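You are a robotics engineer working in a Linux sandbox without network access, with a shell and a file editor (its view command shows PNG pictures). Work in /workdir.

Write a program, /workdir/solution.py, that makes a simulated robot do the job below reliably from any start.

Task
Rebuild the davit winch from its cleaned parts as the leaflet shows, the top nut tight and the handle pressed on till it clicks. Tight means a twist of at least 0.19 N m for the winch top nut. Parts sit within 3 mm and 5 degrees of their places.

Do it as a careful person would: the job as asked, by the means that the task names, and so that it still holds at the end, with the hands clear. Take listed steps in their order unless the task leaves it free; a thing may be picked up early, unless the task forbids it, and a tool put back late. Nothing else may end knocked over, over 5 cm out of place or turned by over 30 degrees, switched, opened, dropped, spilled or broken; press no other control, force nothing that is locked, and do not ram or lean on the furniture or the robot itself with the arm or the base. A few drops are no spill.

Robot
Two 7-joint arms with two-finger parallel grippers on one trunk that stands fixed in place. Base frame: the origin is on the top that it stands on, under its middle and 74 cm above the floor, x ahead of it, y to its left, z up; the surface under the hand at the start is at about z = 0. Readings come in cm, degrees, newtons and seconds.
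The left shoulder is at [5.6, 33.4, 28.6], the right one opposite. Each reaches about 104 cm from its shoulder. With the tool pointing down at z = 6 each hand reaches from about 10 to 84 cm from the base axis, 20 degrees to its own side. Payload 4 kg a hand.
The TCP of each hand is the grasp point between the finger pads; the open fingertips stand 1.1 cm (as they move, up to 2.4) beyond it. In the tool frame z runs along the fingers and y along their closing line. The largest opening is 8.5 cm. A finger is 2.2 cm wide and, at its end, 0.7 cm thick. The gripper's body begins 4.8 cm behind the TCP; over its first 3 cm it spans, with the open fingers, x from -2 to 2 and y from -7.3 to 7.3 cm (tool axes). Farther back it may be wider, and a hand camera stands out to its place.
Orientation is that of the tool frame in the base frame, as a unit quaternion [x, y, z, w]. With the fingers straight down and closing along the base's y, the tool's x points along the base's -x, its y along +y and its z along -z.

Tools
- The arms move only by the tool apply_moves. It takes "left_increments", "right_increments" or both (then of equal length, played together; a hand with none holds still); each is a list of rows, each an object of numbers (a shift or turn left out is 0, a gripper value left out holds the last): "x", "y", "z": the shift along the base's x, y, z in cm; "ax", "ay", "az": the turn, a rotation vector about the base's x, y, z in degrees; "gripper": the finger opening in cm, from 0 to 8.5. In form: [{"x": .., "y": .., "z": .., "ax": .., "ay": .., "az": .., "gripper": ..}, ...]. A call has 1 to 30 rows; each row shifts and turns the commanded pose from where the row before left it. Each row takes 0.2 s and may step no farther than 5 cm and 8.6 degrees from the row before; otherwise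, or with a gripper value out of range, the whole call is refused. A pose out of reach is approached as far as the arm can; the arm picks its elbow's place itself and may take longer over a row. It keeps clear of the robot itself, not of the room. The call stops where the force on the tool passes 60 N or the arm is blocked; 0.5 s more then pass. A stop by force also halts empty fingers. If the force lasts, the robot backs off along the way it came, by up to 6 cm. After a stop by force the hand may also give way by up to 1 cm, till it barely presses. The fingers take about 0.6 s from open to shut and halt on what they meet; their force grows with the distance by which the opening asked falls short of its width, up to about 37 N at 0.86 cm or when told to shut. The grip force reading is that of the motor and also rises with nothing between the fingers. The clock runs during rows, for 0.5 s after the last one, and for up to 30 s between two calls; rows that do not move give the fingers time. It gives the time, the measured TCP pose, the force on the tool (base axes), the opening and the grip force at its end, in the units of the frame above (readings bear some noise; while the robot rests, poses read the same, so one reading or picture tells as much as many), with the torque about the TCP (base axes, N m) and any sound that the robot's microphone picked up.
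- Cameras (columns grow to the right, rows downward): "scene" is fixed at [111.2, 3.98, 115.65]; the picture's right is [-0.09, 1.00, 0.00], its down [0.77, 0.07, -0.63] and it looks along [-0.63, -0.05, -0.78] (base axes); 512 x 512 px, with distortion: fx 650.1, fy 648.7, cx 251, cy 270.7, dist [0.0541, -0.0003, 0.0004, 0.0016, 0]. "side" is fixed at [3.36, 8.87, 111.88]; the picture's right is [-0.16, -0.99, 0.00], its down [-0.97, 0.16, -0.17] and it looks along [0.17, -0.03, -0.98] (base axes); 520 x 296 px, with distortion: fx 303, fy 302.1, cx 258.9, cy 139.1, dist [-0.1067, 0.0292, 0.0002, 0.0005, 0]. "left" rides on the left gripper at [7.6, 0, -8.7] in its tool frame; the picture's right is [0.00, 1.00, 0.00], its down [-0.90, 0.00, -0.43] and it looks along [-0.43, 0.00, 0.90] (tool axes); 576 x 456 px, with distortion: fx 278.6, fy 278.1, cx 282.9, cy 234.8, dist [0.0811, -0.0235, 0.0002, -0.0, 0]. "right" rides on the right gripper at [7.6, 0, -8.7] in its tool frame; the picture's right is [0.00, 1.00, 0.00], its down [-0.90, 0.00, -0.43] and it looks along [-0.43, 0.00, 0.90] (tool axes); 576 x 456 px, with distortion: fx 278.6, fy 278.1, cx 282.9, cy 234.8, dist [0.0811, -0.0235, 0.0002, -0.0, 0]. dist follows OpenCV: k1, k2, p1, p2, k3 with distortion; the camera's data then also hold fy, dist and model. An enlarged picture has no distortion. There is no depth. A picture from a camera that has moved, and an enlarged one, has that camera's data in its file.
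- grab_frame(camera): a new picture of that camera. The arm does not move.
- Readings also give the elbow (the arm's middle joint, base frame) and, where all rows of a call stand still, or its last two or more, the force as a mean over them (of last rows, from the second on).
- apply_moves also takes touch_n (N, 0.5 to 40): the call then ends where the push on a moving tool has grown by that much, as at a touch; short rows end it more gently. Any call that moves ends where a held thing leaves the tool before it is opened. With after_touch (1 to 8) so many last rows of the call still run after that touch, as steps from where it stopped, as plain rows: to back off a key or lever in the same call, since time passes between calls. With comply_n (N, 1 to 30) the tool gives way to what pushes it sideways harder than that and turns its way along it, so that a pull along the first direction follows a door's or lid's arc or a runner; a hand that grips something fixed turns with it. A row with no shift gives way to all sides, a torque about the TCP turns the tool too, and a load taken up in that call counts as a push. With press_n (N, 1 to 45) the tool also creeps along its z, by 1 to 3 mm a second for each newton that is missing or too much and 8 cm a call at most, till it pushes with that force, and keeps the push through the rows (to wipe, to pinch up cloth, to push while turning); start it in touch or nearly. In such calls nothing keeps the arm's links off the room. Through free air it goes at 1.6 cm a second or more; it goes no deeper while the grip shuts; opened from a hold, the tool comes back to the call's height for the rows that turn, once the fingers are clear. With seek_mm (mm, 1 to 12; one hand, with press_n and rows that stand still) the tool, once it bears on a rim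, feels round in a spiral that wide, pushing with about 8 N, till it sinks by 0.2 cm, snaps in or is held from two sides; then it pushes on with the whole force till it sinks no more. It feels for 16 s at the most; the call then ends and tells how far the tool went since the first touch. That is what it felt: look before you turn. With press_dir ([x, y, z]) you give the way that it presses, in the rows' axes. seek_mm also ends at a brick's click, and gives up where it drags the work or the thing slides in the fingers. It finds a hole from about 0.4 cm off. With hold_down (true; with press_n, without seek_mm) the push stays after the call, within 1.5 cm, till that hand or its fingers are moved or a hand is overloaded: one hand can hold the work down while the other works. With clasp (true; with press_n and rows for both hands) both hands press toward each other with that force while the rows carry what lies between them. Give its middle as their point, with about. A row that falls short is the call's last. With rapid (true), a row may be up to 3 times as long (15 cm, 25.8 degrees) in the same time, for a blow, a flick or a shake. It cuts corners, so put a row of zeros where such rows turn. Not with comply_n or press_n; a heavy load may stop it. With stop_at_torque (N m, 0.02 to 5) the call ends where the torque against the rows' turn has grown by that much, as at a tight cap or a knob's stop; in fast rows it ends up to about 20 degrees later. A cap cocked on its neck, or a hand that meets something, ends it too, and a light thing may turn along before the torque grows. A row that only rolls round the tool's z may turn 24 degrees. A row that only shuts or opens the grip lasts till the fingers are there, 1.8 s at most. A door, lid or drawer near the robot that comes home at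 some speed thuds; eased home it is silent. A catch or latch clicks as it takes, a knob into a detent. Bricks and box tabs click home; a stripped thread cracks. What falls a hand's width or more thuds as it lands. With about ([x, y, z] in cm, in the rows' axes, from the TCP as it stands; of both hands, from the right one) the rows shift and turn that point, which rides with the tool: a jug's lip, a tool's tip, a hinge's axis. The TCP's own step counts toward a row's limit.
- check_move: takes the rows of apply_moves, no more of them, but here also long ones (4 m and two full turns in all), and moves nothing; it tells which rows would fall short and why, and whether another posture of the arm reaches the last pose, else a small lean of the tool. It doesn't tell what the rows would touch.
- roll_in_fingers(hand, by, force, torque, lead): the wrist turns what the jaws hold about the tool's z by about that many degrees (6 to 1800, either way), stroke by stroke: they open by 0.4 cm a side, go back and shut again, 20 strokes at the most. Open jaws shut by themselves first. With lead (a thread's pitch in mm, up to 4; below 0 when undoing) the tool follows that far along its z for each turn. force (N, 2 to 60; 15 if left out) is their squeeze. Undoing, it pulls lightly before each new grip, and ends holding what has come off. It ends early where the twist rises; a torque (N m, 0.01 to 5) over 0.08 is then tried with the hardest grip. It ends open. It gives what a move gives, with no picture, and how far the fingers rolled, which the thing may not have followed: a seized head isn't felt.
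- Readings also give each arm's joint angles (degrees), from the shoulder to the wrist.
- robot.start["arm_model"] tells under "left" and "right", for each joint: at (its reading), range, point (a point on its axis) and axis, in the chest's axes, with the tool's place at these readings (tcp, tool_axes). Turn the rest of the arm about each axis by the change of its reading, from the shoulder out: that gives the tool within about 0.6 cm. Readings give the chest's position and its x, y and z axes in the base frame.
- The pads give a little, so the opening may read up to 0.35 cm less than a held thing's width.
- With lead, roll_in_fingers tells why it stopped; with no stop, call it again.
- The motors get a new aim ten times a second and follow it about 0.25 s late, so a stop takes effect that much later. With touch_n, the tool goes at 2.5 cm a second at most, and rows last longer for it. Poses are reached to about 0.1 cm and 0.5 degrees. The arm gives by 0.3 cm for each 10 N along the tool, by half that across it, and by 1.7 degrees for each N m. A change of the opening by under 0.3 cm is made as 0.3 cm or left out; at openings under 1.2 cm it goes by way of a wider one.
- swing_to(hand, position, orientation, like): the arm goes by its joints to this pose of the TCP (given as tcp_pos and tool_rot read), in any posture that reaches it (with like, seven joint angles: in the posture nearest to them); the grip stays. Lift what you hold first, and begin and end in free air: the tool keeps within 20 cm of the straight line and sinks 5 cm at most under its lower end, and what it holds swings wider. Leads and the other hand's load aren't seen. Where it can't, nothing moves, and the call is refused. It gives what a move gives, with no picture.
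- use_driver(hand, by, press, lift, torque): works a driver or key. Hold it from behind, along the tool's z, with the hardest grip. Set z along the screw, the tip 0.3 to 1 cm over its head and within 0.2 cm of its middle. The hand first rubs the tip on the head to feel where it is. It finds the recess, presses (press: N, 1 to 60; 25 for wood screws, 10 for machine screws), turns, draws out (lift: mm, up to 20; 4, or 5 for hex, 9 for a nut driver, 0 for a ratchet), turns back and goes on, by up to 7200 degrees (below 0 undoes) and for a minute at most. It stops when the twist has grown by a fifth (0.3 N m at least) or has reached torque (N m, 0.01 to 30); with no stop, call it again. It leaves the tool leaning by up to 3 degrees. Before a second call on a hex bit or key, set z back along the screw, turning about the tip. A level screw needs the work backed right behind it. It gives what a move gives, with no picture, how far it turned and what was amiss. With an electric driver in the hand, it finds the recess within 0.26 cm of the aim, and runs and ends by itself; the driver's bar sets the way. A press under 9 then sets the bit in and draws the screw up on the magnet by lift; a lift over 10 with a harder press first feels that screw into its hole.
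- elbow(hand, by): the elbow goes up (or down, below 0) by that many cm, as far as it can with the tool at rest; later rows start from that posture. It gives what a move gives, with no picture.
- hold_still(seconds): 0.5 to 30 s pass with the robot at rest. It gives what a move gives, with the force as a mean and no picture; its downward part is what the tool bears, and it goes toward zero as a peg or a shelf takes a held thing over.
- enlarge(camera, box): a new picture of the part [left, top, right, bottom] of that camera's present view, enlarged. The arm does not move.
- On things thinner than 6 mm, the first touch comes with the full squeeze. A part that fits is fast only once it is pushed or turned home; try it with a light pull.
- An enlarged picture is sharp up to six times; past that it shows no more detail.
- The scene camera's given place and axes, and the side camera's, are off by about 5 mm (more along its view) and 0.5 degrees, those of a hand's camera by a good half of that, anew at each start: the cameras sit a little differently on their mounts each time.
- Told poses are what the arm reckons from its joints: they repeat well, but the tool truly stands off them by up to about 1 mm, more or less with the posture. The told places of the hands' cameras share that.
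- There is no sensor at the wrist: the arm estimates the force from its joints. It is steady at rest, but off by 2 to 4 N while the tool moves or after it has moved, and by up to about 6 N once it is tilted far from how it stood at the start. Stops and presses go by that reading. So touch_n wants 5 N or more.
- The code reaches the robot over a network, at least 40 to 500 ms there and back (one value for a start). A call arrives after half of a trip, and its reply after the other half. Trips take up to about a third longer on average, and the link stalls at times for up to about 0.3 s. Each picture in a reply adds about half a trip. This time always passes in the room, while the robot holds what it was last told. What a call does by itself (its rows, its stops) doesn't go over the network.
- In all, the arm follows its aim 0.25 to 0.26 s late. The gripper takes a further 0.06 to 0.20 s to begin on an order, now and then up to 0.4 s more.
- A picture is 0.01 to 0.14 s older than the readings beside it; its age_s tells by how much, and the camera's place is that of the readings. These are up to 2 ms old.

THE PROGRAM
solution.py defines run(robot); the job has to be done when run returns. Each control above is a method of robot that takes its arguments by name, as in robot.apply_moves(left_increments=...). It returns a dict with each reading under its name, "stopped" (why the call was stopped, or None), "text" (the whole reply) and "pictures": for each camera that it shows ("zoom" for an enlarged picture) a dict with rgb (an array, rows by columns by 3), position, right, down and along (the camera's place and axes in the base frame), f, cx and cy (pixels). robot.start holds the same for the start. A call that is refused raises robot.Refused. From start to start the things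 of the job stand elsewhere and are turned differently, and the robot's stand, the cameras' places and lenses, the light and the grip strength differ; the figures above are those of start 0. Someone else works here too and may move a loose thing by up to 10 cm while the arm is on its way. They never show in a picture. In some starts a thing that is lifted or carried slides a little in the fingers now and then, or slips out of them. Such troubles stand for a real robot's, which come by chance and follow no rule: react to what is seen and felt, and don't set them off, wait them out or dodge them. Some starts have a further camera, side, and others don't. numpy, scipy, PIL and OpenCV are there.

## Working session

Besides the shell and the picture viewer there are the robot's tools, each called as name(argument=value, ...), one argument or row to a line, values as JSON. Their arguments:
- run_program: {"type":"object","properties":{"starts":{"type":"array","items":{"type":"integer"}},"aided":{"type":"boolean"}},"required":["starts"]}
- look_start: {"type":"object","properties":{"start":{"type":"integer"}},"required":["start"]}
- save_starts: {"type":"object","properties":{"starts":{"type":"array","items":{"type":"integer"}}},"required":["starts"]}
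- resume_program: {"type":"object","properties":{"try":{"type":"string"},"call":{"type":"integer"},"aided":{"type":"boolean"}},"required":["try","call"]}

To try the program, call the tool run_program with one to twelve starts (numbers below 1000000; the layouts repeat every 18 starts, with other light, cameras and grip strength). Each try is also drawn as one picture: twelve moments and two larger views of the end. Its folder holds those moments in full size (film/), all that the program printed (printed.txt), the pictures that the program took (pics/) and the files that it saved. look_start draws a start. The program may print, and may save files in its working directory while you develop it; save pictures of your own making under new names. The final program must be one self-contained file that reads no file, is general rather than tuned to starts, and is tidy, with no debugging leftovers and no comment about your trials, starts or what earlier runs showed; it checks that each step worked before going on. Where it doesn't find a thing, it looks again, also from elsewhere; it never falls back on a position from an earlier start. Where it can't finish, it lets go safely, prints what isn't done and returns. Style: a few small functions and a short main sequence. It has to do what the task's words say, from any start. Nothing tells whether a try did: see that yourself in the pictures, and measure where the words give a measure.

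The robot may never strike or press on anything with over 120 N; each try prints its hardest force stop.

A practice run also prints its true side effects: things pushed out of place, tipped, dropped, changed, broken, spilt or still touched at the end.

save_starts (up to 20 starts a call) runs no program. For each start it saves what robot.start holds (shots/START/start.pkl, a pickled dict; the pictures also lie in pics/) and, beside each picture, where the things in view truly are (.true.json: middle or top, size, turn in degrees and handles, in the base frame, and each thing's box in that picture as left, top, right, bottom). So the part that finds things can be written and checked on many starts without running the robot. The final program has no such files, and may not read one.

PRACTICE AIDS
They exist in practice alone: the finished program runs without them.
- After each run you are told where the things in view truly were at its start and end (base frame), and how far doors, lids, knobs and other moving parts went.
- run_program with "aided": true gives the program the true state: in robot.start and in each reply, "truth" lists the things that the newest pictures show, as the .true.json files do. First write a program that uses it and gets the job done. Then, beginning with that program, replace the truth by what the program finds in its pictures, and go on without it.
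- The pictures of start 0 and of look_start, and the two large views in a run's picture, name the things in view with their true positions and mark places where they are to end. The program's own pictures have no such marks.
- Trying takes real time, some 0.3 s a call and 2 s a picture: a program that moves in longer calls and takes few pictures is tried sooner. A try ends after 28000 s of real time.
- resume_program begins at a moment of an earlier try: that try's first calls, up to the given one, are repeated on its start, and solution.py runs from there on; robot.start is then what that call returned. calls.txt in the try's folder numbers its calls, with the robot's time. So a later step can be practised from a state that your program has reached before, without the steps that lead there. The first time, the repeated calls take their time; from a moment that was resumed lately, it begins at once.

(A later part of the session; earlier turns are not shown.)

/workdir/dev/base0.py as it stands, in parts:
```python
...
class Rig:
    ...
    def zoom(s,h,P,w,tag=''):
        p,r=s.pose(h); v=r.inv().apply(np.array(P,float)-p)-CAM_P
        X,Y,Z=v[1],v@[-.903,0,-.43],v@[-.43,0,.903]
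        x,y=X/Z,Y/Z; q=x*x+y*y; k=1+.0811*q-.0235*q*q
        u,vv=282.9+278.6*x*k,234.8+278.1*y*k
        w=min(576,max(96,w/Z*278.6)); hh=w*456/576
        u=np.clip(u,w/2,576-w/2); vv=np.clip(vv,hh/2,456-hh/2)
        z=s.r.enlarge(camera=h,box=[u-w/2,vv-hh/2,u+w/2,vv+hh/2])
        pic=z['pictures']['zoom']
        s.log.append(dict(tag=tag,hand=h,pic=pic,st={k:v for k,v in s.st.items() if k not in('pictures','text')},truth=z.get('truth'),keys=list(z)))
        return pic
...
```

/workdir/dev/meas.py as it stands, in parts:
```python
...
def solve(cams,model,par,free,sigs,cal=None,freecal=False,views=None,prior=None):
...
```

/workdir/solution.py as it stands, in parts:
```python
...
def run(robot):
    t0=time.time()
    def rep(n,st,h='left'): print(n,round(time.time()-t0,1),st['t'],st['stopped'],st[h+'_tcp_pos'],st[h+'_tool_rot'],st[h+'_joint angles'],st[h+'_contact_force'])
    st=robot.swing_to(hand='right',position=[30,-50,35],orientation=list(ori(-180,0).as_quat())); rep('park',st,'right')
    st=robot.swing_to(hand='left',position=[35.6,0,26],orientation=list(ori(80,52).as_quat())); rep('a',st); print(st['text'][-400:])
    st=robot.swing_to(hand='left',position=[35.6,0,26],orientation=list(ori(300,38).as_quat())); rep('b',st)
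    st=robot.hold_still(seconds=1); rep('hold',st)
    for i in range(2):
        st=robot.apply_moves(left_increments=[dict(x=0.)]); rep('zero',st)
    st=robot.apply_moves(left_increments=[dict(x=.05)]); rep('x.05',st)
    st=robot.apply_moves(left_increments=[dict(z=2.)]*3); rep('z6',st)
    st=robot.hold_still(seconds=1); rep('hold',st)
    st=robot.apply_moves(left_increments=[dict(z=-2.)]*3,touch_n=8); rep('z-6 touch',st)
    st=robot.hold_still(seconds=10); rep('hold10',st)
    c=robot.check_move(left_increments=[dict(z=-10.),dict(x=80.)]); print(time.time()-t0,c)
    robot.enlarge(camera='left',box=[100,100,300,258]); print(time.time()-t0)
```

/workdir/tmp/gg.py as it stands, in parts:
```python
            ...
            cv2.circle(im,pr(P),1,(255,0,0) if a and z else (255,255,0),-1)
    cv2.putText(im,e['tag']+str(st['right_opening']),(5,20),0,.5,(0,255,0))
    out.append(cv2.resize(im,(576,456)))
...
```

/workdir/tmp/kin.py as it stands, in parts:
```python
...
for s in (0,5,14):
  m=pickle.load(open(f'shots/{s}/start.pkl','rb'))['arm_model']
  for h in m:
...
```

```bash
cd /workdir
mkdir -p src; cat > src/10_poses.py <<'E'
"""Rebuild the davit winch in the order of its leaflet.

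Every part is found and measured by fitting its edges to pictures of the hand
cameras, which are first calibrated on the pedestal. Lengths are in cm, angles in
degrees and poses are 4 x 4 matrices. A part's origin is the foot of its bore.
"""
from dataclasses import dataclass

import cv2
import numpy as np
from numpy.linalg import inv, norm
from scipy.optimize import least_squares
from scipy.spatial.transform import Rotation


class Trouble(Exception):
    """A step did not work out."""


# ---------------------------------------------------------------- poses

def shift(x=0.0, y=0.0, z=0.0):
    pose = np.eye(4)
    pose[:3, 3] = x, y, z
    return pose


def turn(x=0.0, y=0.0, z=0.0):
    """The turn by a rotation vector."""
    pose = np.eye(4)
    pose[:3, :3] = cv2.Rodrigues(np.radians([x, y, z]))[0]
    return pose


def apply(pose, points):
    return np.asarray(points, float) @ pose[:3, :3].T + pose[:3, 3]


def difference(start, end):
    """The shift and the rotation vector that lead from one pose to another."""
    spin = Rotation.from_matrix(end[:3, :3] @ start[:3, :3].T).as_rotvec(degrees=True)
    return np.r_[end[:3, 3] - start[:3, 3], spin]


def nudge(pose, step):
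    """The pose after a shift and a turn about its own origin, both in base axes."""
    moved = turn(*step[3:]) @ pose
    moved[:3, 3] = pose[:3, 3] + step[:3]
    return moved


def at_height(pose, z):
    return shift(z=z - pose[2, 3]) @ pose


def lean_of(pose):
    return np.degrees(np.arccos(np.clip(pose[2, 2], -1, 1)))


def yaw_of(pose):
    return np.degrees(np.arctan2(-pose[0, 1], pose[1, 1]))


def wrap(angle):
    return (angle + 180) % 360 - 180


def pointing(yaw, tilt):
    """The tool pointing down, its body tilted toward yaw with the camera uppermost."""
    return turn(z=yaw) @ turn(y=tilt + 180)


E
cat > src/20_shapes.py <<'E'
# ---------------------------------------------------------------- shapes

def circle(radius, z, at=(0, 0), sides=48):
    angles = np.arange(sides) * 2 * np.pi / sides
    return np.c_[at[0] + radius * np.cos(angles), at[1] + radius * np.sin(angles), np.full(sides, z)]


def polar(radius, angle):
    return radius * np.array([np.cos(np.radians(angle)), np.sin(np.radians(angle))])


def rod(*profile, at=(0, 0), sides=48):
    """A turned body from (radius, z) pairs, as convex solids given by two outlines each."""
    loops = [circle(radius, z, at, sides) for radius, z in profile]
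    return list(zip(loops, loops[1:]))


def slab(outline, low, high, pose=np.eye(4)):
    return [tuple(apply(pose, [(x, y, z) for x, y in outline]) for z in (low, high))]


def box(xs, ys, zs, pose=np.eye(4)):
    (x0, x1), (y0, y1) = sorted(xs), sorted(ys)
    return slab([(x0, y0), (x1, y0), (x1, y1), (x0, y1)], *zs, pose)


def beads(starts, ends, spacing):
    """Evenly spread points on segments, with their directions and segment numbers."""
    lengths = norm(ends - starts, axis=1)
    marks = np.r_[0, np.cumsum(lengths)]
    count = max(10, int(marks[-1] / spacing))
    along = (np.arange(count) + 0.5) * marks[-1] / count
    index = np.searchsorted(marks, along) - 1
    directions = (ends - starts)[index] / lengths[index, None]
    return starts[index] + directions * (along - marks[index])[:, None], directions, index


class Shape:
    """Convex solids with bores, and the edges that they show to a camera.

    A bore is (x, y, radius). Marks are further closed outlines to look for, and
    faint ones are those that show only here and there, like the tips of teeth.
    """

    def __init__(self, solids, bores=(), marks=(), faint=(), plain=False, spacing=0.14):
        self.solids, self.bores = solids, bores
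        self.corners = np.vstack([loop for solid in solids for loop in solid])
        self.size = np.ptp(self.corners, axis=0)
        loops = [(loop, 1.0) for loop in marks] + [(loop, 0.5) for loop in faint]
        planes, edges = [], []
        for low, high in solids:
            sides = np.cross(np.roll(low, -1, 0) - low, high - low)
            normals = np.vstack([sides / norm(sides, axis=1)[:, None], (0, 0, -1), (0, 0, 1)])
            planes.append(np.c_[normals, -(normals * np.vstack([low, low[0], high[0]])).sum(1)])
            points, directions, index = beads(low, high, spacing)
            edges.append((points, directions, normals[index], normals[(index - 1) % len(low)], 0.7))
            for loop, weight in ((high, 1.0), (low, 0.5)):
                if not plain and not any(loop is known for known, _ in loops):
                    loops.append((loop, weight))
        for loop, weight in loops:
            points, directions, _ = beads(loop, np.roll(loop, -1, 0), spacing)
            edges.append((points, directions, directions, -directions, weight))
        self.planes = np.vstack(planes)
        self.firsts = np.cumsum([0] + [len(group) for group in planes[:-1]])
        self.points, self.directions, *self.faces = (np.vstack([e[i] for e in edges]) for i in range(4))
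        self.weights = np.concatenate([np.full(len(e[0]), e[4]) for e in edges])
        self.sharp = (self.faces[0] * self.faces[1]).sum(1) < 0.8

    def hides(self, points, eye):
        """Which points the shape hides from the eye, all in its own frame."""
        rays = eye - points
        gap = -(points @ self.planes[:, :3].T + self.planes[:, 3] + 0.012)
        slope = rays @ self.planes[:, :3].T
        reach = gap / np.where(abs(slope) < 1e-9, 1e-9, slope)
        enter = np.maximum.reduceat(np.where(slope < 0, reach, 0), self.firsts, axis=1).clip(0, 1)
        leave = np.minimum.reduceat(np.where(slope >= 0, reach, 1), self.firsts, axis=1).clip(0, 1)
        hit = enter < leave
        ends = [points[:, None, :2] + t[..., None] * rays[:, None, :2] for t in (enter, leave)]
        for x, y, radius in self.bores:
            hit &= np.maximum(*(norm(end - (x, y), axis=2) for end in ends)) > radius + 0.01
        return hit.any(1)

    def edges(self, eye):
        """The edge points seen from the eye, with their directions and weights."""
        facing = [((eye - self.points) * face).sum(1) > 0 for face in self.faces]
        index = np.flatnonzero(self.sharp | (facing[0] != facing[1]))
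        index = index[~self.hides(self.points[index], eye)]
        return self.points[index], self.directions[index], self.weights[index]


def tube(radius, height, bore, mouth=None):
    mouth = mouth or bore
    rims = [circle(mouth, height)] + ([circle(bore, height + bore - mouth)] if mouth > bore + 0.07 else [])
    return Shape(rod((radius, 0), (radius, height)), [(0, 0, mouth)], rims, [circle(bore, 0)])


def gear(tips, roots, height, bore):
    middle = (tips + roots) / 2 + 0.04
    teeth = [circle(tips, height), circle(roots, height), circle(middle, 0), circle(bore, 0)]
    return Shape(rod((middle, 0), (middle, height)), [(0, 0, bore)], [circle(bore, height)] * 2, teeth, True)


PIN_RING = 3.25
PAWL_SEATS = [turn(z=48 + 120 * k) @ shift(3.39, 0, 0.4) @ turn(z=102.3) for k in range(3)]


def pedestal_shape():
    solids = box((-7.5, 7.5), (-7.5, 7.5), (0, 0.83))
    solids += rod((6.17, 0.83), (6.17, 1.37)) + rod((5.46, 1.37), (5.46, 1.97))
    solids += rod((1.2, 1.97), (1.2, 12.33), (1.06, 12.48)) + rod((0.9, 12.48), (0.9, 14.15), (0.78, 14.3))
    solids += rod((0.655, 14.3), (0.655, 15.65), (0.524, 15.8), sides=8)
    for k in range(3):
        solids += rod((0.4, 1.97), (0.4, 4.12), (0.27, 4.27), at=polar(PIN_RING, 120 * k), sides=24)
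    bolts = [circle(0.255, 1.62, polar(5.865, 30 + 60 * k)) for k in range(6)]
    return Shape(solids, marks=bolts, spacing=0.25)


def carrier_shape():
    solids = rod((4.49, 0), (4.49, 0.4)) + rod((1.76, 0.4), (1.76, 1.85))
    for seat in PAWL_SEATS:
        solids += rod((0.25, 0.4), (0.25, 1.45), (0.12, 1.6), at=seat[:2, 3], sides=16)
        solids += [rib for side in (1, -1) for rib in box((0.74, 1.57), (0.58 * side, 0.76 * side), (0, 0.39), seat)]
    holes = [(*polar(PIN_RING, 120 * k), 0.44) for k in range(3)]
    rims = [circle(1.34, 1.85), circle(1.24, 1.75)] + [circle(r, 0.4, (x, y)) for x, y, r in holes] * 2
    return Shape(solids, [(0, 0, 1.34)] + holes, rims, spacing=0.2)


def pawl_shape():
    outline = [(1.85, 0.275)] + [polar(0.575, angle) for angle in np.linspace(80, 280, 17)] + [(1.85, -0.275)]
    return Shape(slab(outline, 0, 1.4), [(0, 0, 0.283)], [circle(0.283, 1.4)] * 2, [circle(0.283, 0)], spacing=0.1)


def drum_shape():
    solids = rod((5.3, 0), (5.3, 3.2), (4.9, 4.3), (2.4, 5.6), (2.4, 9.3), (2.92, 9.7), (2.92, 10.3), (2.75, 10.46))
    marks = [circle(1.81, 10.46), circle(2.75, 10.46), circle(2.92, 10.3)]
    return Shape(solids, [(0, 0, 1.81)], marks, [circle(5.3, 0), circle(5.2, 3.6)], True, 0.25)


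def handle_shape():
    solids = rod((1.29, 0), (1.29, 1.73)) + slab([(1, -0.8), (14, -0.61), (14, 0.61), (1, 0.8)], 0.6, 1.4)
    solids += rod((1.28, 0.3), (1.28, 1.5), at=(15, 0)) + rod((1.22, 1.5), (1.25, 6.8), (0.95, 7.4), at=(15, 0))
    return Shape(solids, [(0, 0, 0.66)], [circle(0.675, 1.76, sides=8)] * 2, spacing=0.2)


def finger_reach(opening):
    """How far the fingertips stand beyond the TCP."""
    return np.sqrt(5.7 ** 2 - (opening / 2 - 0.6) ** 2) - 3.3


def finger_boxes(opening):
    half, tip = opening / 2, finger_reach(opening)
    links = [(1.1, 0, 0.7, 3.75, 0), (0.75, 0.7, 1.35, 4, 0.6), (1.45, 0, 3.2, 5.6, 3.75), (2, 0, 3.9, 7.5, 5.2)]
    return [((-x, x), (side * (half + inner), side * min(half + outer, 7.3)), (tip - back, tip - front))
            for x, inner, outer, back, front in links for side in (1, -1)]


HAND_BOXES = [((-2, 2), (-7.3, 7.3), (-9.8, -4.8)), ((-3.8, 3.8), (-4.6, 4.6), (-14, -9.8)),
              ((-4.6, 4.6), (-4.6, 4.6), (-30, -14)), ((-5.8, -3.2), (-1.7, 1.7), (-12, -8.2)),
              ((6.4, 10.3), (-2, 2), (-12.3, -8.2)), ((3.7, 7), (-1, 1), (-13, -10)),
              ((3.7, 8), (-4.6, 4.6), (-17, -13.8))]
PEDESTAL = pedestal_shape()


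E
cat > src/30_views.py <<'E'
# ---------------------------------------------------------------- pictures

class View:
    """An enlarged picture of a hand camera, with what stands in its way."""

    def __init__(self, arm, picture):
        self.arm, self.tool, self.opening = arm, arm.pose, arm.opening
        self.image = cv2.GaussianBlur(picture["rgb"].astype(np.float32), (0, 0), 0.8)
        self.focal, self.centre = picture["f"], np.array([picture["cx"], picture["cy"]])
        self.told = shift(*picture["position"])
        axes = np.array([picture["right"], picture["down"], picture["along"]])
        self.told[:3, :3] = Rotation.from_matrix(axes.T).as_matrix()
        fingers = Shape([solid for spans in finger_boxes(self.opening) for solid in box(*spans)], spacing=5)
        self.screens = [(fingers, self.tool)]

    @property
    def camera(self):
        return self.told @ self.arm.mount

    @property
    def eye(self):
        return self.camera[:3, 3]

    def project(self, points):
        local = apply(inv(self.camera), points)
        return local[..., :2] / local[..., 2:] * self.focal + self.centre

    def shows(self, points):
        pixels = self.project(points)
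        seen = (pixels > 3).all(1) & (pixels < np.array(self.image.shape[1::-1]) - 4).all(1)
        for shape, pose in self.screens:
            seen &= ~shape.hides(apply(inv(pose), points), apply(inv(pose), self.eye))
        return seen

    def sample(self, pixels):
        return cv2.remap(self.image, pixels.astype(np.float32), None, cv2.INTER_LINEAR, borderMode=cv2.BORDER_REPLICATE)

    def pixel(self, point):
        """The size of a pixel at that point."""
        return apply(inv(self.camera), point)[2] / self.focal

    def edges_near(self, points, directions, spread):
        """Across each projected edge: its normal, the nearest step in colour, and how clear that is."""
        pixels = self.project(points)
        along = self.project(points + 0.01 * directions) - pixels
        along /= norm(along, axis=1)[:, None] + 1e-9
        across = along[:, ::-1] * (1, -1)
        offsets = np.arange(-np.ceil(3 * spread) - 2, np.ceil(3 * spread) + 2.1, 0.5)
        line = pixels[:, None] + offsets[:, None] * across[:, None]
        colours = sum(self.sample(line + k * along[:, None]) for k in (-1.5, 0, 1.5)) / 3
        steps = norm(colours[:, 4:] - colours[:, :-4], axis=2)
        before, step, after = steps[:, :-2], steps[:, 1:-1], steps[:, 2:]
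        peak = (step > before) & (step >= after)
        places = offsets[3:-3] + 0.25 * peak * (before - after) / np.minimum(before + after - 2 * step, -1e-6)
        floor = 5 + 0.06 * colours[:, 3:-3].mean(2)
        clear = peak * step ** 2 / (step ** 2 + floor ** 2) * np.exp(-0.5 * (places / spread) ** 2)
        best = np.arange(len(points)), clear.argmax(1)
        return across, pixels + across * places[best][:, None], clear[best]


def visible_edges(view, shape, pose):
    """The shape's edges in the picture, in its own frame, and their share of all its edges."""
    points, directions, weights = shape.edges(apply(inv(pose), view.eye))
    seen = view.shows(apply(pose, points))
    return points[seen], directions[seen], weights[seen], weights[seen].sum() / weights.sum()


def support(view, shape, pose):
    """How well the picture bears out the shape's edges at this pose, from 0 to 1."""
    points, directions, weights, share = visible_edges(view, shape, pose)
    if share < 0.1:
        return 0.0
    spread = max(1.0, 0.025 / view.pixel(pose[:3, 3]))
    clear = view.edges_near(apply(pose, points), directions @ pose[:3, :3].T, spread)[2]
    return np.average(clear, weights=weights) * min(1, share / 0.4)


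def fit(view, shape, guess, slack, reach=0.15):
    """The pose that lays the shape's edges on the picture's.

    Slack tells how far each of the six coordinates may be off, and reach how far
    from the guess the edges are looked for.
    """
    pose, slack = guess, np.array(slack, float)
    widest = max(2.0, reach / view.pixel(guess[:3, 3]))
    for number, spread in enumerate(np.geomspace(widest, 1.0, 7)):
        if number % 3 == 0:
            points, directions, weights, share = visible_edges(view, shape, pose)
        if share < 0.1:
            break
        across, targets, clear = view.edges_near(apply(pose, points), directions @ pose[:3, :3].T, spread)
        for _ in range(3):
            misses = [((view.project(apply(nudge(pose, step), points)) - targets) * across).sum(1)
                      for step in np.vstack([np.zeros(6), 1e-3 * np.eye(6)])]
            slopes = (np.array(misses[1:]) - misses[0]) / 1e-3
            trust = weights * clear / (spread ** 2 + 4 * misses[0] ** 2)
            normal = (slopes * trust) @ slopes.T + np.diag(slack ** -2)
            pull = (slopes * trust) @ misses[0] + difference(guess, pose) / slack ** 2
            pose = nudge(pose, -np.linalg.solve(normal, pull))
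    return pose


E
cat > src/40_arms.py <<'E'
# ---------------------------------------------------------------- arms

CAMERA = np.array([7.6, 0, -8.7])
CAMERA_AXES = np.array([[0, 1, 0], [-0.903, 0, -0.43], [-0.43, 0, 0.903]])
CARRY = 22.0


class Arm:
    """One arm with its gripper and camera."""

    def __init__(self, robot, name):
        self.robot, self.name, self.side = robot, name, 1 if name == "left" else -1
        model = robot.start["arm_model"][name]
        joints = np.array(model["point"]) + robot.start["chest position"]
        self.shoulder = np.r_[joints[0, :2], joints[1, 2]]
        self.links = norm(joints[3] - joints[1]), norm(joints[5] - joints[3])
        self.wrist = norm(np.subtract(model["tcp"], model["point"][5]))
        self.lens = robot.start["pictures"][name]
        self.mount = np.eye(4)
        self.read(robot.start)
        self.aim = self.pose

    def read(self, reply):
        self.reply = reply
        self.pose = shift(*reply[self.name + "_tcp_pos"])
        self.pose[:3, :3] = Rotation.from_quat(reply[self.name + "_tool_rot"]).as_matrix()
        self.opening = reply[self.name + "_opening"]
        self.force = np.array(reply[self.name + "_contact_force"])
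        self.joints = np.array(reply[self.name + "_joint angles"])

    def posture(self, *tools):
        """The strain of the easiest elbow place for all these tool poses, and the first one's joints."""
        upper, fore = self.links
        swivels = np.radians(np.arange(-60, 61, 15))[:, None]
        strain, sets = abs(swivels[:, 0]) * 0.5, []
        for tool in tools:
            span = tool[:3, 3] - self.wrist * tool[:3, 2] - self.shoulder
            length = norm(span)
            if not upper - fore < length < upper + fore:
                return np.inf, None
            bend = np.degrees(np.arccos((length ** 2 - upper ** 2 - fore ** 2) / (2 * upper * fore)))
            rise = np.arccos((upper ** 2 + length ** 2 - fore ** 2) / (2 * upper * length))
            ahead = span / length
            up = np.array([0, 0, 1]) - ahead[2] * ahead + (1e-6, 0, 0)
            out = (np.cos(swivels) * up + np.sin(swivels) * np.cross(up, ahead)) / norm(up)
            axis, bone = np.cross(out, ahead), np.cos(rise) * ahead + np.sin(rise) * out
            frame = np.stack([np.cross(axis, bone), axis, bone], axis=2)
            hand = (frame @ turn(y=bend)[:3, :3]).transpose(0, 2, 1) @ (tool @ turn(z=180))[:3, :3]
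            joints = np.c_[euler(frame, 2, 90), np.full(len(frame), bend), euler(hand, 0, 125)]
            joints *= (-self.side, 1, self.side, 1, self.side, 1, self.side)
            room = np.array([175, 126, 175, 145, 175, 117, 175]) - abs(joints)
            room[:, 3] = 2 * np.minimum(room[:, 3], bend - 15)
            jump = abs(joints - sets[0]).max(1) if sets else 0
            strain = strain + (np.maximum(0, 1 - room / 30) ** 2).sum(1) * 2 + np.maximum(0, 1 - abs(joints[:, 5]) / 25)
            strain[(room.min(1) < 4) | (jump > 150)] = np.inf
            sets.append(joints)
        return strain.min(), sets[0][strain.argmin()]

    def rows(self, poses, step):
        rows, start = [], self.aim
        for pose in poses:
            way = difference(start, pose)
            count = int(max(norm(way[:3]) / step, norm(way[3:]) / 8.4)) + 1
            rows += [dict(zip(("x", "y", "z", "ax", "ay", "az"), (way / count).tolist()))] * count
            start = pose
        return rows

    def move(self, *poses, step=4.5, opening=None, **options):
        """Go straight through the poses; tell whether the last one was reached."""
        rows = self.rows(poses, step)
        if opening is not None:
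            rows[0] = dict(rows[0], gripper=opening)
        for first in range(0, len(rows), 30):
            self.read(self.robot.apply_moves(**{self.name + "_increments": rows[first:first + 30]}, **options))
            if self.reply["stopped"]:
                break
        miss = difference(self.pose, poses[-1])
        there = not self.reply["stopped"] and norm(miss[:3]) < 0.5 and norm(miss[3:]) < 2
        self.aim = poses[-1] if there else self.pose
        return there

    def grip(self, opening):
        self.read(self.robot.apply_moves(**{self.name + "_increments": [{"gripper": opening}]}))

    def wound_yaw(self, tool, last_joint):
        """The tool's yaw, counted in the turn that this angle of the last joint stands for."""
        span = tool[:2, 3] - self.wrist * tool[:2, 2] - self.shoulder[:2]
        rough = np.degrees(np.arctan2(span[1], span[0])) + self.side * (180 - last_joint)
        return rough + wrap(yaw_of(tool) - rough)

    def route(self, goal, joints):
        """Poses from here to the goal: up, across with the tool righted for long turns, and down."""
        yaws = self.wound_yaw(self.aim, self.joints[6]), self.wound_yaw(goal, joints[6])
        tilts = [np.degrees(np.arctan2(tool[2, 0], -tool[2, 2])) for tool in (self.aim, goal)]
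        start, end = (at_height(tool, max(tool[2, 3], CARRY)) for tool in (self.aim, goal))
        swing, way = yaws[1] - yaws[0], (end - start)[:3, 3]
        if abs(swing) < 50:
            return [start, end, goal]
        count = int(max(abs(swing) / 8.2, norm(way) / 4.4)) + 1
        places = [shift(*(start[:3, 3] + way * t)) @ pointing(yaws[0] + swing * t, 0) for t in np.linspace(0, 1, count + 1)]
        return [start, *places[0 if abs(tilts[0]) > 5 else 1:], end, goal]

    def travel(self, goal, *onward, opening=None):
        """Go to a pose above the work, in a posture from which the onward poses can be reached."""
        strain, joints = self.posture(goal, *onward)
        if strain == np.inf:
            raise Trouble("a pose is out of reach")
        if self.move(*self.route(goal, joints), opening=opening) and self.can_follow(*onward):
            return
        self.move(at_height(self.aim, max(self.aim[2, 3], CARRY + 6)))
        high = at_height(goal, max(goal[2, 3], CARRY + 6))
        try:
            self.read(self.robot.swing_to(hand=self.name, position=high[:3, 3].tolist(), like=joints.tolist(),
                                          orientation=Rotation.from_matrix(high[:3, :3]).as_quat().tolist()))
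        except self.robot.Refused:
            raise Trouble("the arm cannot swing there") from None
        self.aim = self.pose
        if not (self.move(goal, opening=opening) and self.can_follow(*onward)):
            raise Trouble("the arm does not get there")

    def can_follow(self, *poses):
        return not poses or "fall short" not in self.robot.check_move(
            **{self.name + "_increments": self.rows(poses, 30)})["text"]

    def look(self, point, width):
        """An enlarged picture of about that width around the point."""
        x, y, depth = CAMERA_AXES @ (apply(inv(self.pose), point) - CAMERA)
        lens, ray = self.lens, np.array([x, y]) / depth
        stretch = 1 + lens["dist"][0] * (ray @ ray) + lens["dist"][1] * (ray @ ray) ** 2
        size = np.array(lens["rgb"].shape[1::-1], float)
        half = size / 2 * np.clip(width / depth * lens["f"] / size[0], 1 / 6, 1)
        middle = np.clip(ray * stretch * lens["f"] + (lens["cx"], lens["cy"]), half, size - half)
        reply = self.robot.enlarge(camera=self.name, box=[*(middle - half).tolist(), *(middle + half).tolist()])
        return View(self, reply["pictures"]["zoom"])


def euler(frames, which, limit):
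    """Angles about z, y and z, on the branch that keeps one of them within the limit."""
    angles = np.degrees(np.c_[np.arctan2(frames[:, 1, 2], frames[:, 0, 2]), np.arccos(frames[:, 2, 2].clip(-1, 1)),
                              np.arctan2(frames[:, 2, 1], -frames[:, 2, 0])])
    return np.where(abs(angles[:, [which]]) > limit, wrap(angles * (1, -1, 1) + (180, 0, 180)), angles)


def viewpoint(point, distance, yaw, tilt, inward=5):
    """The tool pose that shows the point at that distance, so many degrees inward of the tool's z."""
    tool = pointing(yaw, tilt)
    ray = np.array([-np.sin(np.radians(inward)), 0, np.cos(np.radians(inward))])
    return shift(*(point - tool[:3, :3] @ (CAMERA + distance * ray))) @ tool


E
cat > dev/build.sh <<'E'
#!/bin/bash
cd /workdir; cat src/*.py "$@" > solution.py; python3 -m py_compile solution.py
E
chmod +x dev/build.sh
cat > dev/rec.py <<'E'

# ---- development recorder
import pickle as _pk, time as _tm
class Rec:
    def __init__(s, robot):
        s._r, s.start, s.Refused, s.log = robot, robot.start, robot.Refused, []
        s._f = open('rec.pkl', 'wb'); s._put('start', {}, robot.start)
    def _put(s, name, kw, out):
        o = dict(out)
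        if 'pictures' in o:
            o['pictures'] = {k: dict(v, rgb=cv2.imencode('.png', v['rgb'])[1]) for k, v in o['pictures'].items()}
        _pk.dump((name, kw, o), s._f); s._f.flush()
    def __getattr__(s, name):
        def call(**kw):
            try: out = getattr(s._r, name)(**kw)
            except s.Refused as e:
                s._put(name, kw, {'refused': str(e)}); raise
            s._put(name, kw, out); return out
        return call
E
cat > dev/t_survey.py <<'E'
def run(robot):
    robot = Rec(robot); t0 = _tm.time()
    L, Rt = Arm(robot, 'left'), Arm(robot, 'right')
    tr = robot.start['truth']
    ped = [t for t in tr if t['name'] == 'winch pedestal']
    c = np.array(ped[0]['centre'][:2] if ped else np.array([t for t in tr if t['name'] == 'winch top plate'][0]['centre'][:2]) + (-10, 32))
    def shot(arm, P, d, yaw, tilt, w, inward=5):
        arm.travel(viewpoint(np.array(P), d, yaw, tilt, inward)); arm.look(P, w)
    L.travel(shift(38, 50, 32) @ pointing(170, 0))
    for arm in (Rt, L):
        s = arm.side
        shot(arm, [*(c + (10, 0)), 1], 40, 180 * s, 5, 41)
        for yaw, tilt in ((90, 30), (180, 0), (270, 0)):
            shot(arm, [*c, 6], 29, yaw * s, tilt, 21, 22)
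        shot(arm, [*(c + (-15, 0)), 1], 40, 180 * s, -10, 41)
        shot(arm, [*(c + (-15, 31 * s)), 1], 40, 180 * s, -10, 41)
        shot(arm, [*(c + (10, 31 * s)), 1], 40, 180 * s, 5, 41)
    print('real', round(_tm.time() - t0), 'clock', _tm.strftime('%H:%M:%S'))
E
dev/build.sh dev/rec.py dev/t_survey.py
```

```text
(no output)
```

run_program(
  starts=[18,19,20],
  aided=true,
)

```text
start 18: the program ran to its end; ended at 58 s after 29 calls; force stops 0; side effects: none; picture: runs/009_start18/film.png
truly, at the start (base frame, cm): large winch gear middle [25.6, 5.4, 1.9], turned -90.0 degrees; small winch gear middle [35.0, 21.1, 1.9], turned 118.0 degrees; small winch gear middle [15.6, 21.4, 0.7], turned 147.0 degrees; small winch gear middle [22.8, 28.5, 1.9], turned 144.0 degrees; gear carrier middle [44.1, 7.9, 2.2], turned -78.0 degrees; winch pawl middle [45.1, -1.4, 1.9], turned -6.0 degrees; winch pawl middle [30.0, 28.1, 1.7], turned -146.0 degrees; winch pawl middle [23.6, 17.9, 1.9], turned 79.0 degrees; roller bearing middle [46.6, 18.6, 2.5], turned -19.0 degrees; bearing spacer middle [33.3, 27.1, 2.0], turned -143.0 degrees; roller bearing middle [46.5, 25.1, 2.5], turned -15.0 degrees; winch drum middle [43.1, -27.6, 6.4], turned -90.0 degrees; winch top plate middle [45.6, -40.6, 2.3], turned -90.0 degrees; winch top nut middle [36.0, -40.6, 1.8], turned 14.0 degrees; winch handle middle [25.6, -31.1, 4.9], turned -90.0 degrees; winch pedestal middle [35.6, -8.6, 9.1], turned -90.0 degrees
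truly, at the end (base frame, cm): large winch gear middle [25.6, 5.4, 1.9], turned -90.0 degrees; small winch gear middle [35.0, 21.1, 1.9], turned 118.0 degrees; small winch gear middle [15.6, 21.4, 0.7], turned 147.0 degrees; small winch gear middle [22.8, 28.5, 1.9], turned 144.0 degrees; gear carrier middle [44.1, 7.9, 2.2], turned -78.0 degrees; winch pawl middle [45.1, -1.4, 1.9], turned -6.0 degrees; winch pawl middle [30.0, 28.1, 1.7], turned -146.0 degrees; winch pawl middle [23.6, 17.9, 1.9], turned 79.0 degrees; roller bearing middle [46.6, 18.6, 2.5], turned -19.0 degrees; bearing spacer middle [33.3, 27.1, 2.0], turned -143.0 degrees; roller bearing middle [46.5, 25.1, 2.5], turned -15.0 degrees; winch drum middle [43.1, -27.6, 6.4], turned -90.0 degrees; winch top plate middle [45.6, -40.6, 2.3], turned -90.0 degrees; winch top nut middle [36.0, -40.6, 1.8], turned 14.0 degrees; winch handle middle [25.6, -31.1, 4.9], turned -90.0 degrees; winch leaflet middle [63.8, 0.1, 13.3], turned -92.0 degrees
real 76 clock 01:48:07

start 19: the program ran to its end; ended at 68 s after 29 calls; force stops 0; side effects: none; picture: runs/009_start19/film.png
truly, at the start (base frame, cm): large winch gear middle [15.8, 15.0, 0.7], turned -147.0 degrees; small winch gear middle [21.9, 43.8, 1.9], turned -15.0 degrees; small winch gear middle [16.8, 8.5, 0.7], turned -77.0 degrees; small winch gear middle [28.2, 26.5, 1.9], turned -136.0 degrees; gear carrier middle [43.4, 22.9, 2.2], turned -135.0 degrees; winch pawl middle [49.4, 10.0, 1.9], turned 5.0 degrees; winch pawl middle [16.3, 30.6, 0.7], turned 140.0 degrees; winch pawl middle [16.2, 40.2, 0.7], turned 20.0 degrees; roller bearing middle [45.6, 33.4, 2.5], turned -90.0 degrees; bearing spacer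 middle [39.8, 41.6, 2.0], turned 36.0 degrees; roller bearing middle [46.6, 40.4, 2.5], turned -90.0 degrees; winch drum middle [44.0, -8.4, 6.4], turned -163.0 degrees; winch top plate middle [45.6, -25.6, 2.3], turned -90.0 degrees; winch top nut middle [36.4, -26.6, 1.8], turned 140.0 degrees; winch handle middle [25.6, -16.1, 4.9], turned -90.0 degrees; winch pedestal middle [35.6, 6.4, 9.1], turned -90.0 degrees
truly, at the end (base frame, cm): large winch gear middle [15.8, 15.0, 0.7], turned -147.0 degrees; small winch gear middle [21.9, 43.8, 1.9], turned -15.0 degrees; small winch gear middle [16.8, 8.5, 0.7], turned -77.0 degrees; small winch gear middle [28.2, 26.5, 1.9], turned -136.0 degrees; gear carrier middle [43.4, 22.9, 2.2], turned -135.0 degrees; winch pawl middle [49.4, 10.0, 1.9], turned 5.0 degrees; winch pawl middle [16.3, 30.6, 0.7], turned 140.0 degrees; winch pawl middle [16.2, 40.2, 0.7], turned 20.0 degrees; roller bearing middle [45.6, 33.4, 2.5], turned -90.0 degrees; bearing spacer middle [39.8, 41.6, 2.0], turned 36.0 degrees; roller bearing middle [46.6, 40.4, 2.5], turned -90.0 degrees; winch drum middle [44.0, -8.4, 6.4], turned -163.0 degrees; winch top plate middle [45.6, -25.6, 2.3], turned -90.0 degrees; winch top nut middle [36.4, -26.6, 1.8], turned 140.0 degrees; winch handle middle [25.6, -16.1, 4.9], turned -90.0 degrees; winch leaflet middle [63.8, -0.5, 13.3], turned -91.0 degrees
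real 89 clock 01:48:20

start 20: the program ran to its end; ended at 62 s after 29 calls; force stops 0; side effects: none; picture: runs/009_start20/film.png
truly, at the start (base frame, cm): large winch gear middle [15.9, -16.4, 0.7], turned 39.0 degrees; small winch gear middle [23.6, 25.5, 1.9], turned 117.0 degrees; small winch gear middle [16.8, 9.0, 0.7], turned -91.0 degrees; small winch gear middle [32.3, 27.9, 1.9], turned 131.0 degrees; gear carrier middle [44.1, 7.9, 2.2], turned -78.0 degrees; winch pawl middle [45.8, -6.6, 1.9], turned -112.0 degrees; winch pawl middle [27.4, 13.1, 1.7], turned 155.0 degrees; winch pawl middle [15.9, 23.3, 0.7], turned 147.0 degrees; roller bearing middle [39.5, 18.9, 2.5], turned -35.0 degrees; bearing spacer middle [48.9, 19.8, 2.0], turned -80.0 degrees; roller bearing middle [41.4, 25.5, 2.5], turned 155.0 degrees; winch drum middle [43.1, -27.6, 6.4], turned -90.0 degrees; winch top plate middle [45.6, -40.6, 2.3], turned -90.0 degrees; winch top nut middle [37.1, -42.4, 1.8], turned -100.0 degrees; winch handle middle [25.6, -31.1, 4.9], turned -90.0 degrees; winch pedestal middle [35.6, -8.6, 9.1], turned -90.0 degrees
truly, at the end (base frame, cm): large winch gear middle [15.9, -16.4, 0.7], turned 39.0 degrees; small winch gear middle [23.6, 25.5, 1.9], turned 117.0 degrees; small winch gear middle [16.8, 9.0, 0.7], turned -91.0 degrees; small winch gear middle [32.3, 27.9, 1.9], turned 131.0 degrees; gear carrier middle [44.1, 7.9, 2.2], turned -78.0 degrees; winch pawl middle [45.8, -6.6, 1.9], turned -112.0 degrees; winch pawl middle [27.4, 13.1, 1.7], turned 155.0 degrees; winch pawl middle [15.9, 23.3, 0.7], turned 147.0 degrees; roller bearing middle [39.5, 18.9, 2.5], turned -35.0 degrees; bearing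 spacer middle [48.9, 19.8, 2.0], turned -80.0 degrees; roller bearing middle [41.4, 25.5, 2.5], turned 155.0 degrees; winch drum middle [43.1, -27.6, 6.4], turned -90.0 degrees; winch top plate middle [45.6, -40.6, 2.3], turned -90.0 degrees; winch top nut middle [37.1, -42.4, 1.8], turned -100.0 degrees; winch handle middle [25.6, -31.1, 4.9], turned -90.0 degrees; winch pedestal middle [35.6, -8.6, 9.1], turned -90.0 degrees
real 87 clock 01:48:17
```

```bash
cd /workdir; ls runs; cat runs/009*/calls.txt | head -40 | tr '\n' ';'
```

```text
002_start0
003_start0
004_start0
005_start0
006_start0
007_start0
008_start0
009_start18
009_start19
009_start20
1 5.5 s apply_moves;2 11.1 s apply_moves;3 11.2 s enlarge;4 15.7 s apply_moves;5 15.8 s enlarge;6 20.3 s apply_moves;7 20.4 s enlarge;8 23.9 s apply_moves;9 24.1 s enlarge;10 27.8 s apply_moves;11 28.0 s enlarge;12 30.6 s apply_moves;13 30.8 s enlarge;14 32.7 s apply_moves;15 32.9 s enlarge;16 36.8 s apply_moves;17 36.9 s enlarge;18 41.3 s apply_moves;19 41.4 s enlarge;20 45.7 s apply_moves;21 45.9 s enlarge;22 49.4 s apply_moves;23 49.5 s enlarge;24 53.3 s apply_moves;25 53.4 s enlarge;26 56.1 s apply_moves;27 56.2 s enlarge;28 58.2 s apply_moves;29 58.3 s enlarge;1 6.2 s apply_moves;2 12.1 s apply_moves;3 12.5 s enlarge;4 17.3 s apply_moves;5 17.7 s enlarge;6 22.5 s apply_moves;7 22.8 s enlarge;8 26.8 s apply_moves;9 27.2 s enlarge;10 31.5 s apply_moves;11 31.9 s enlarge;
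```

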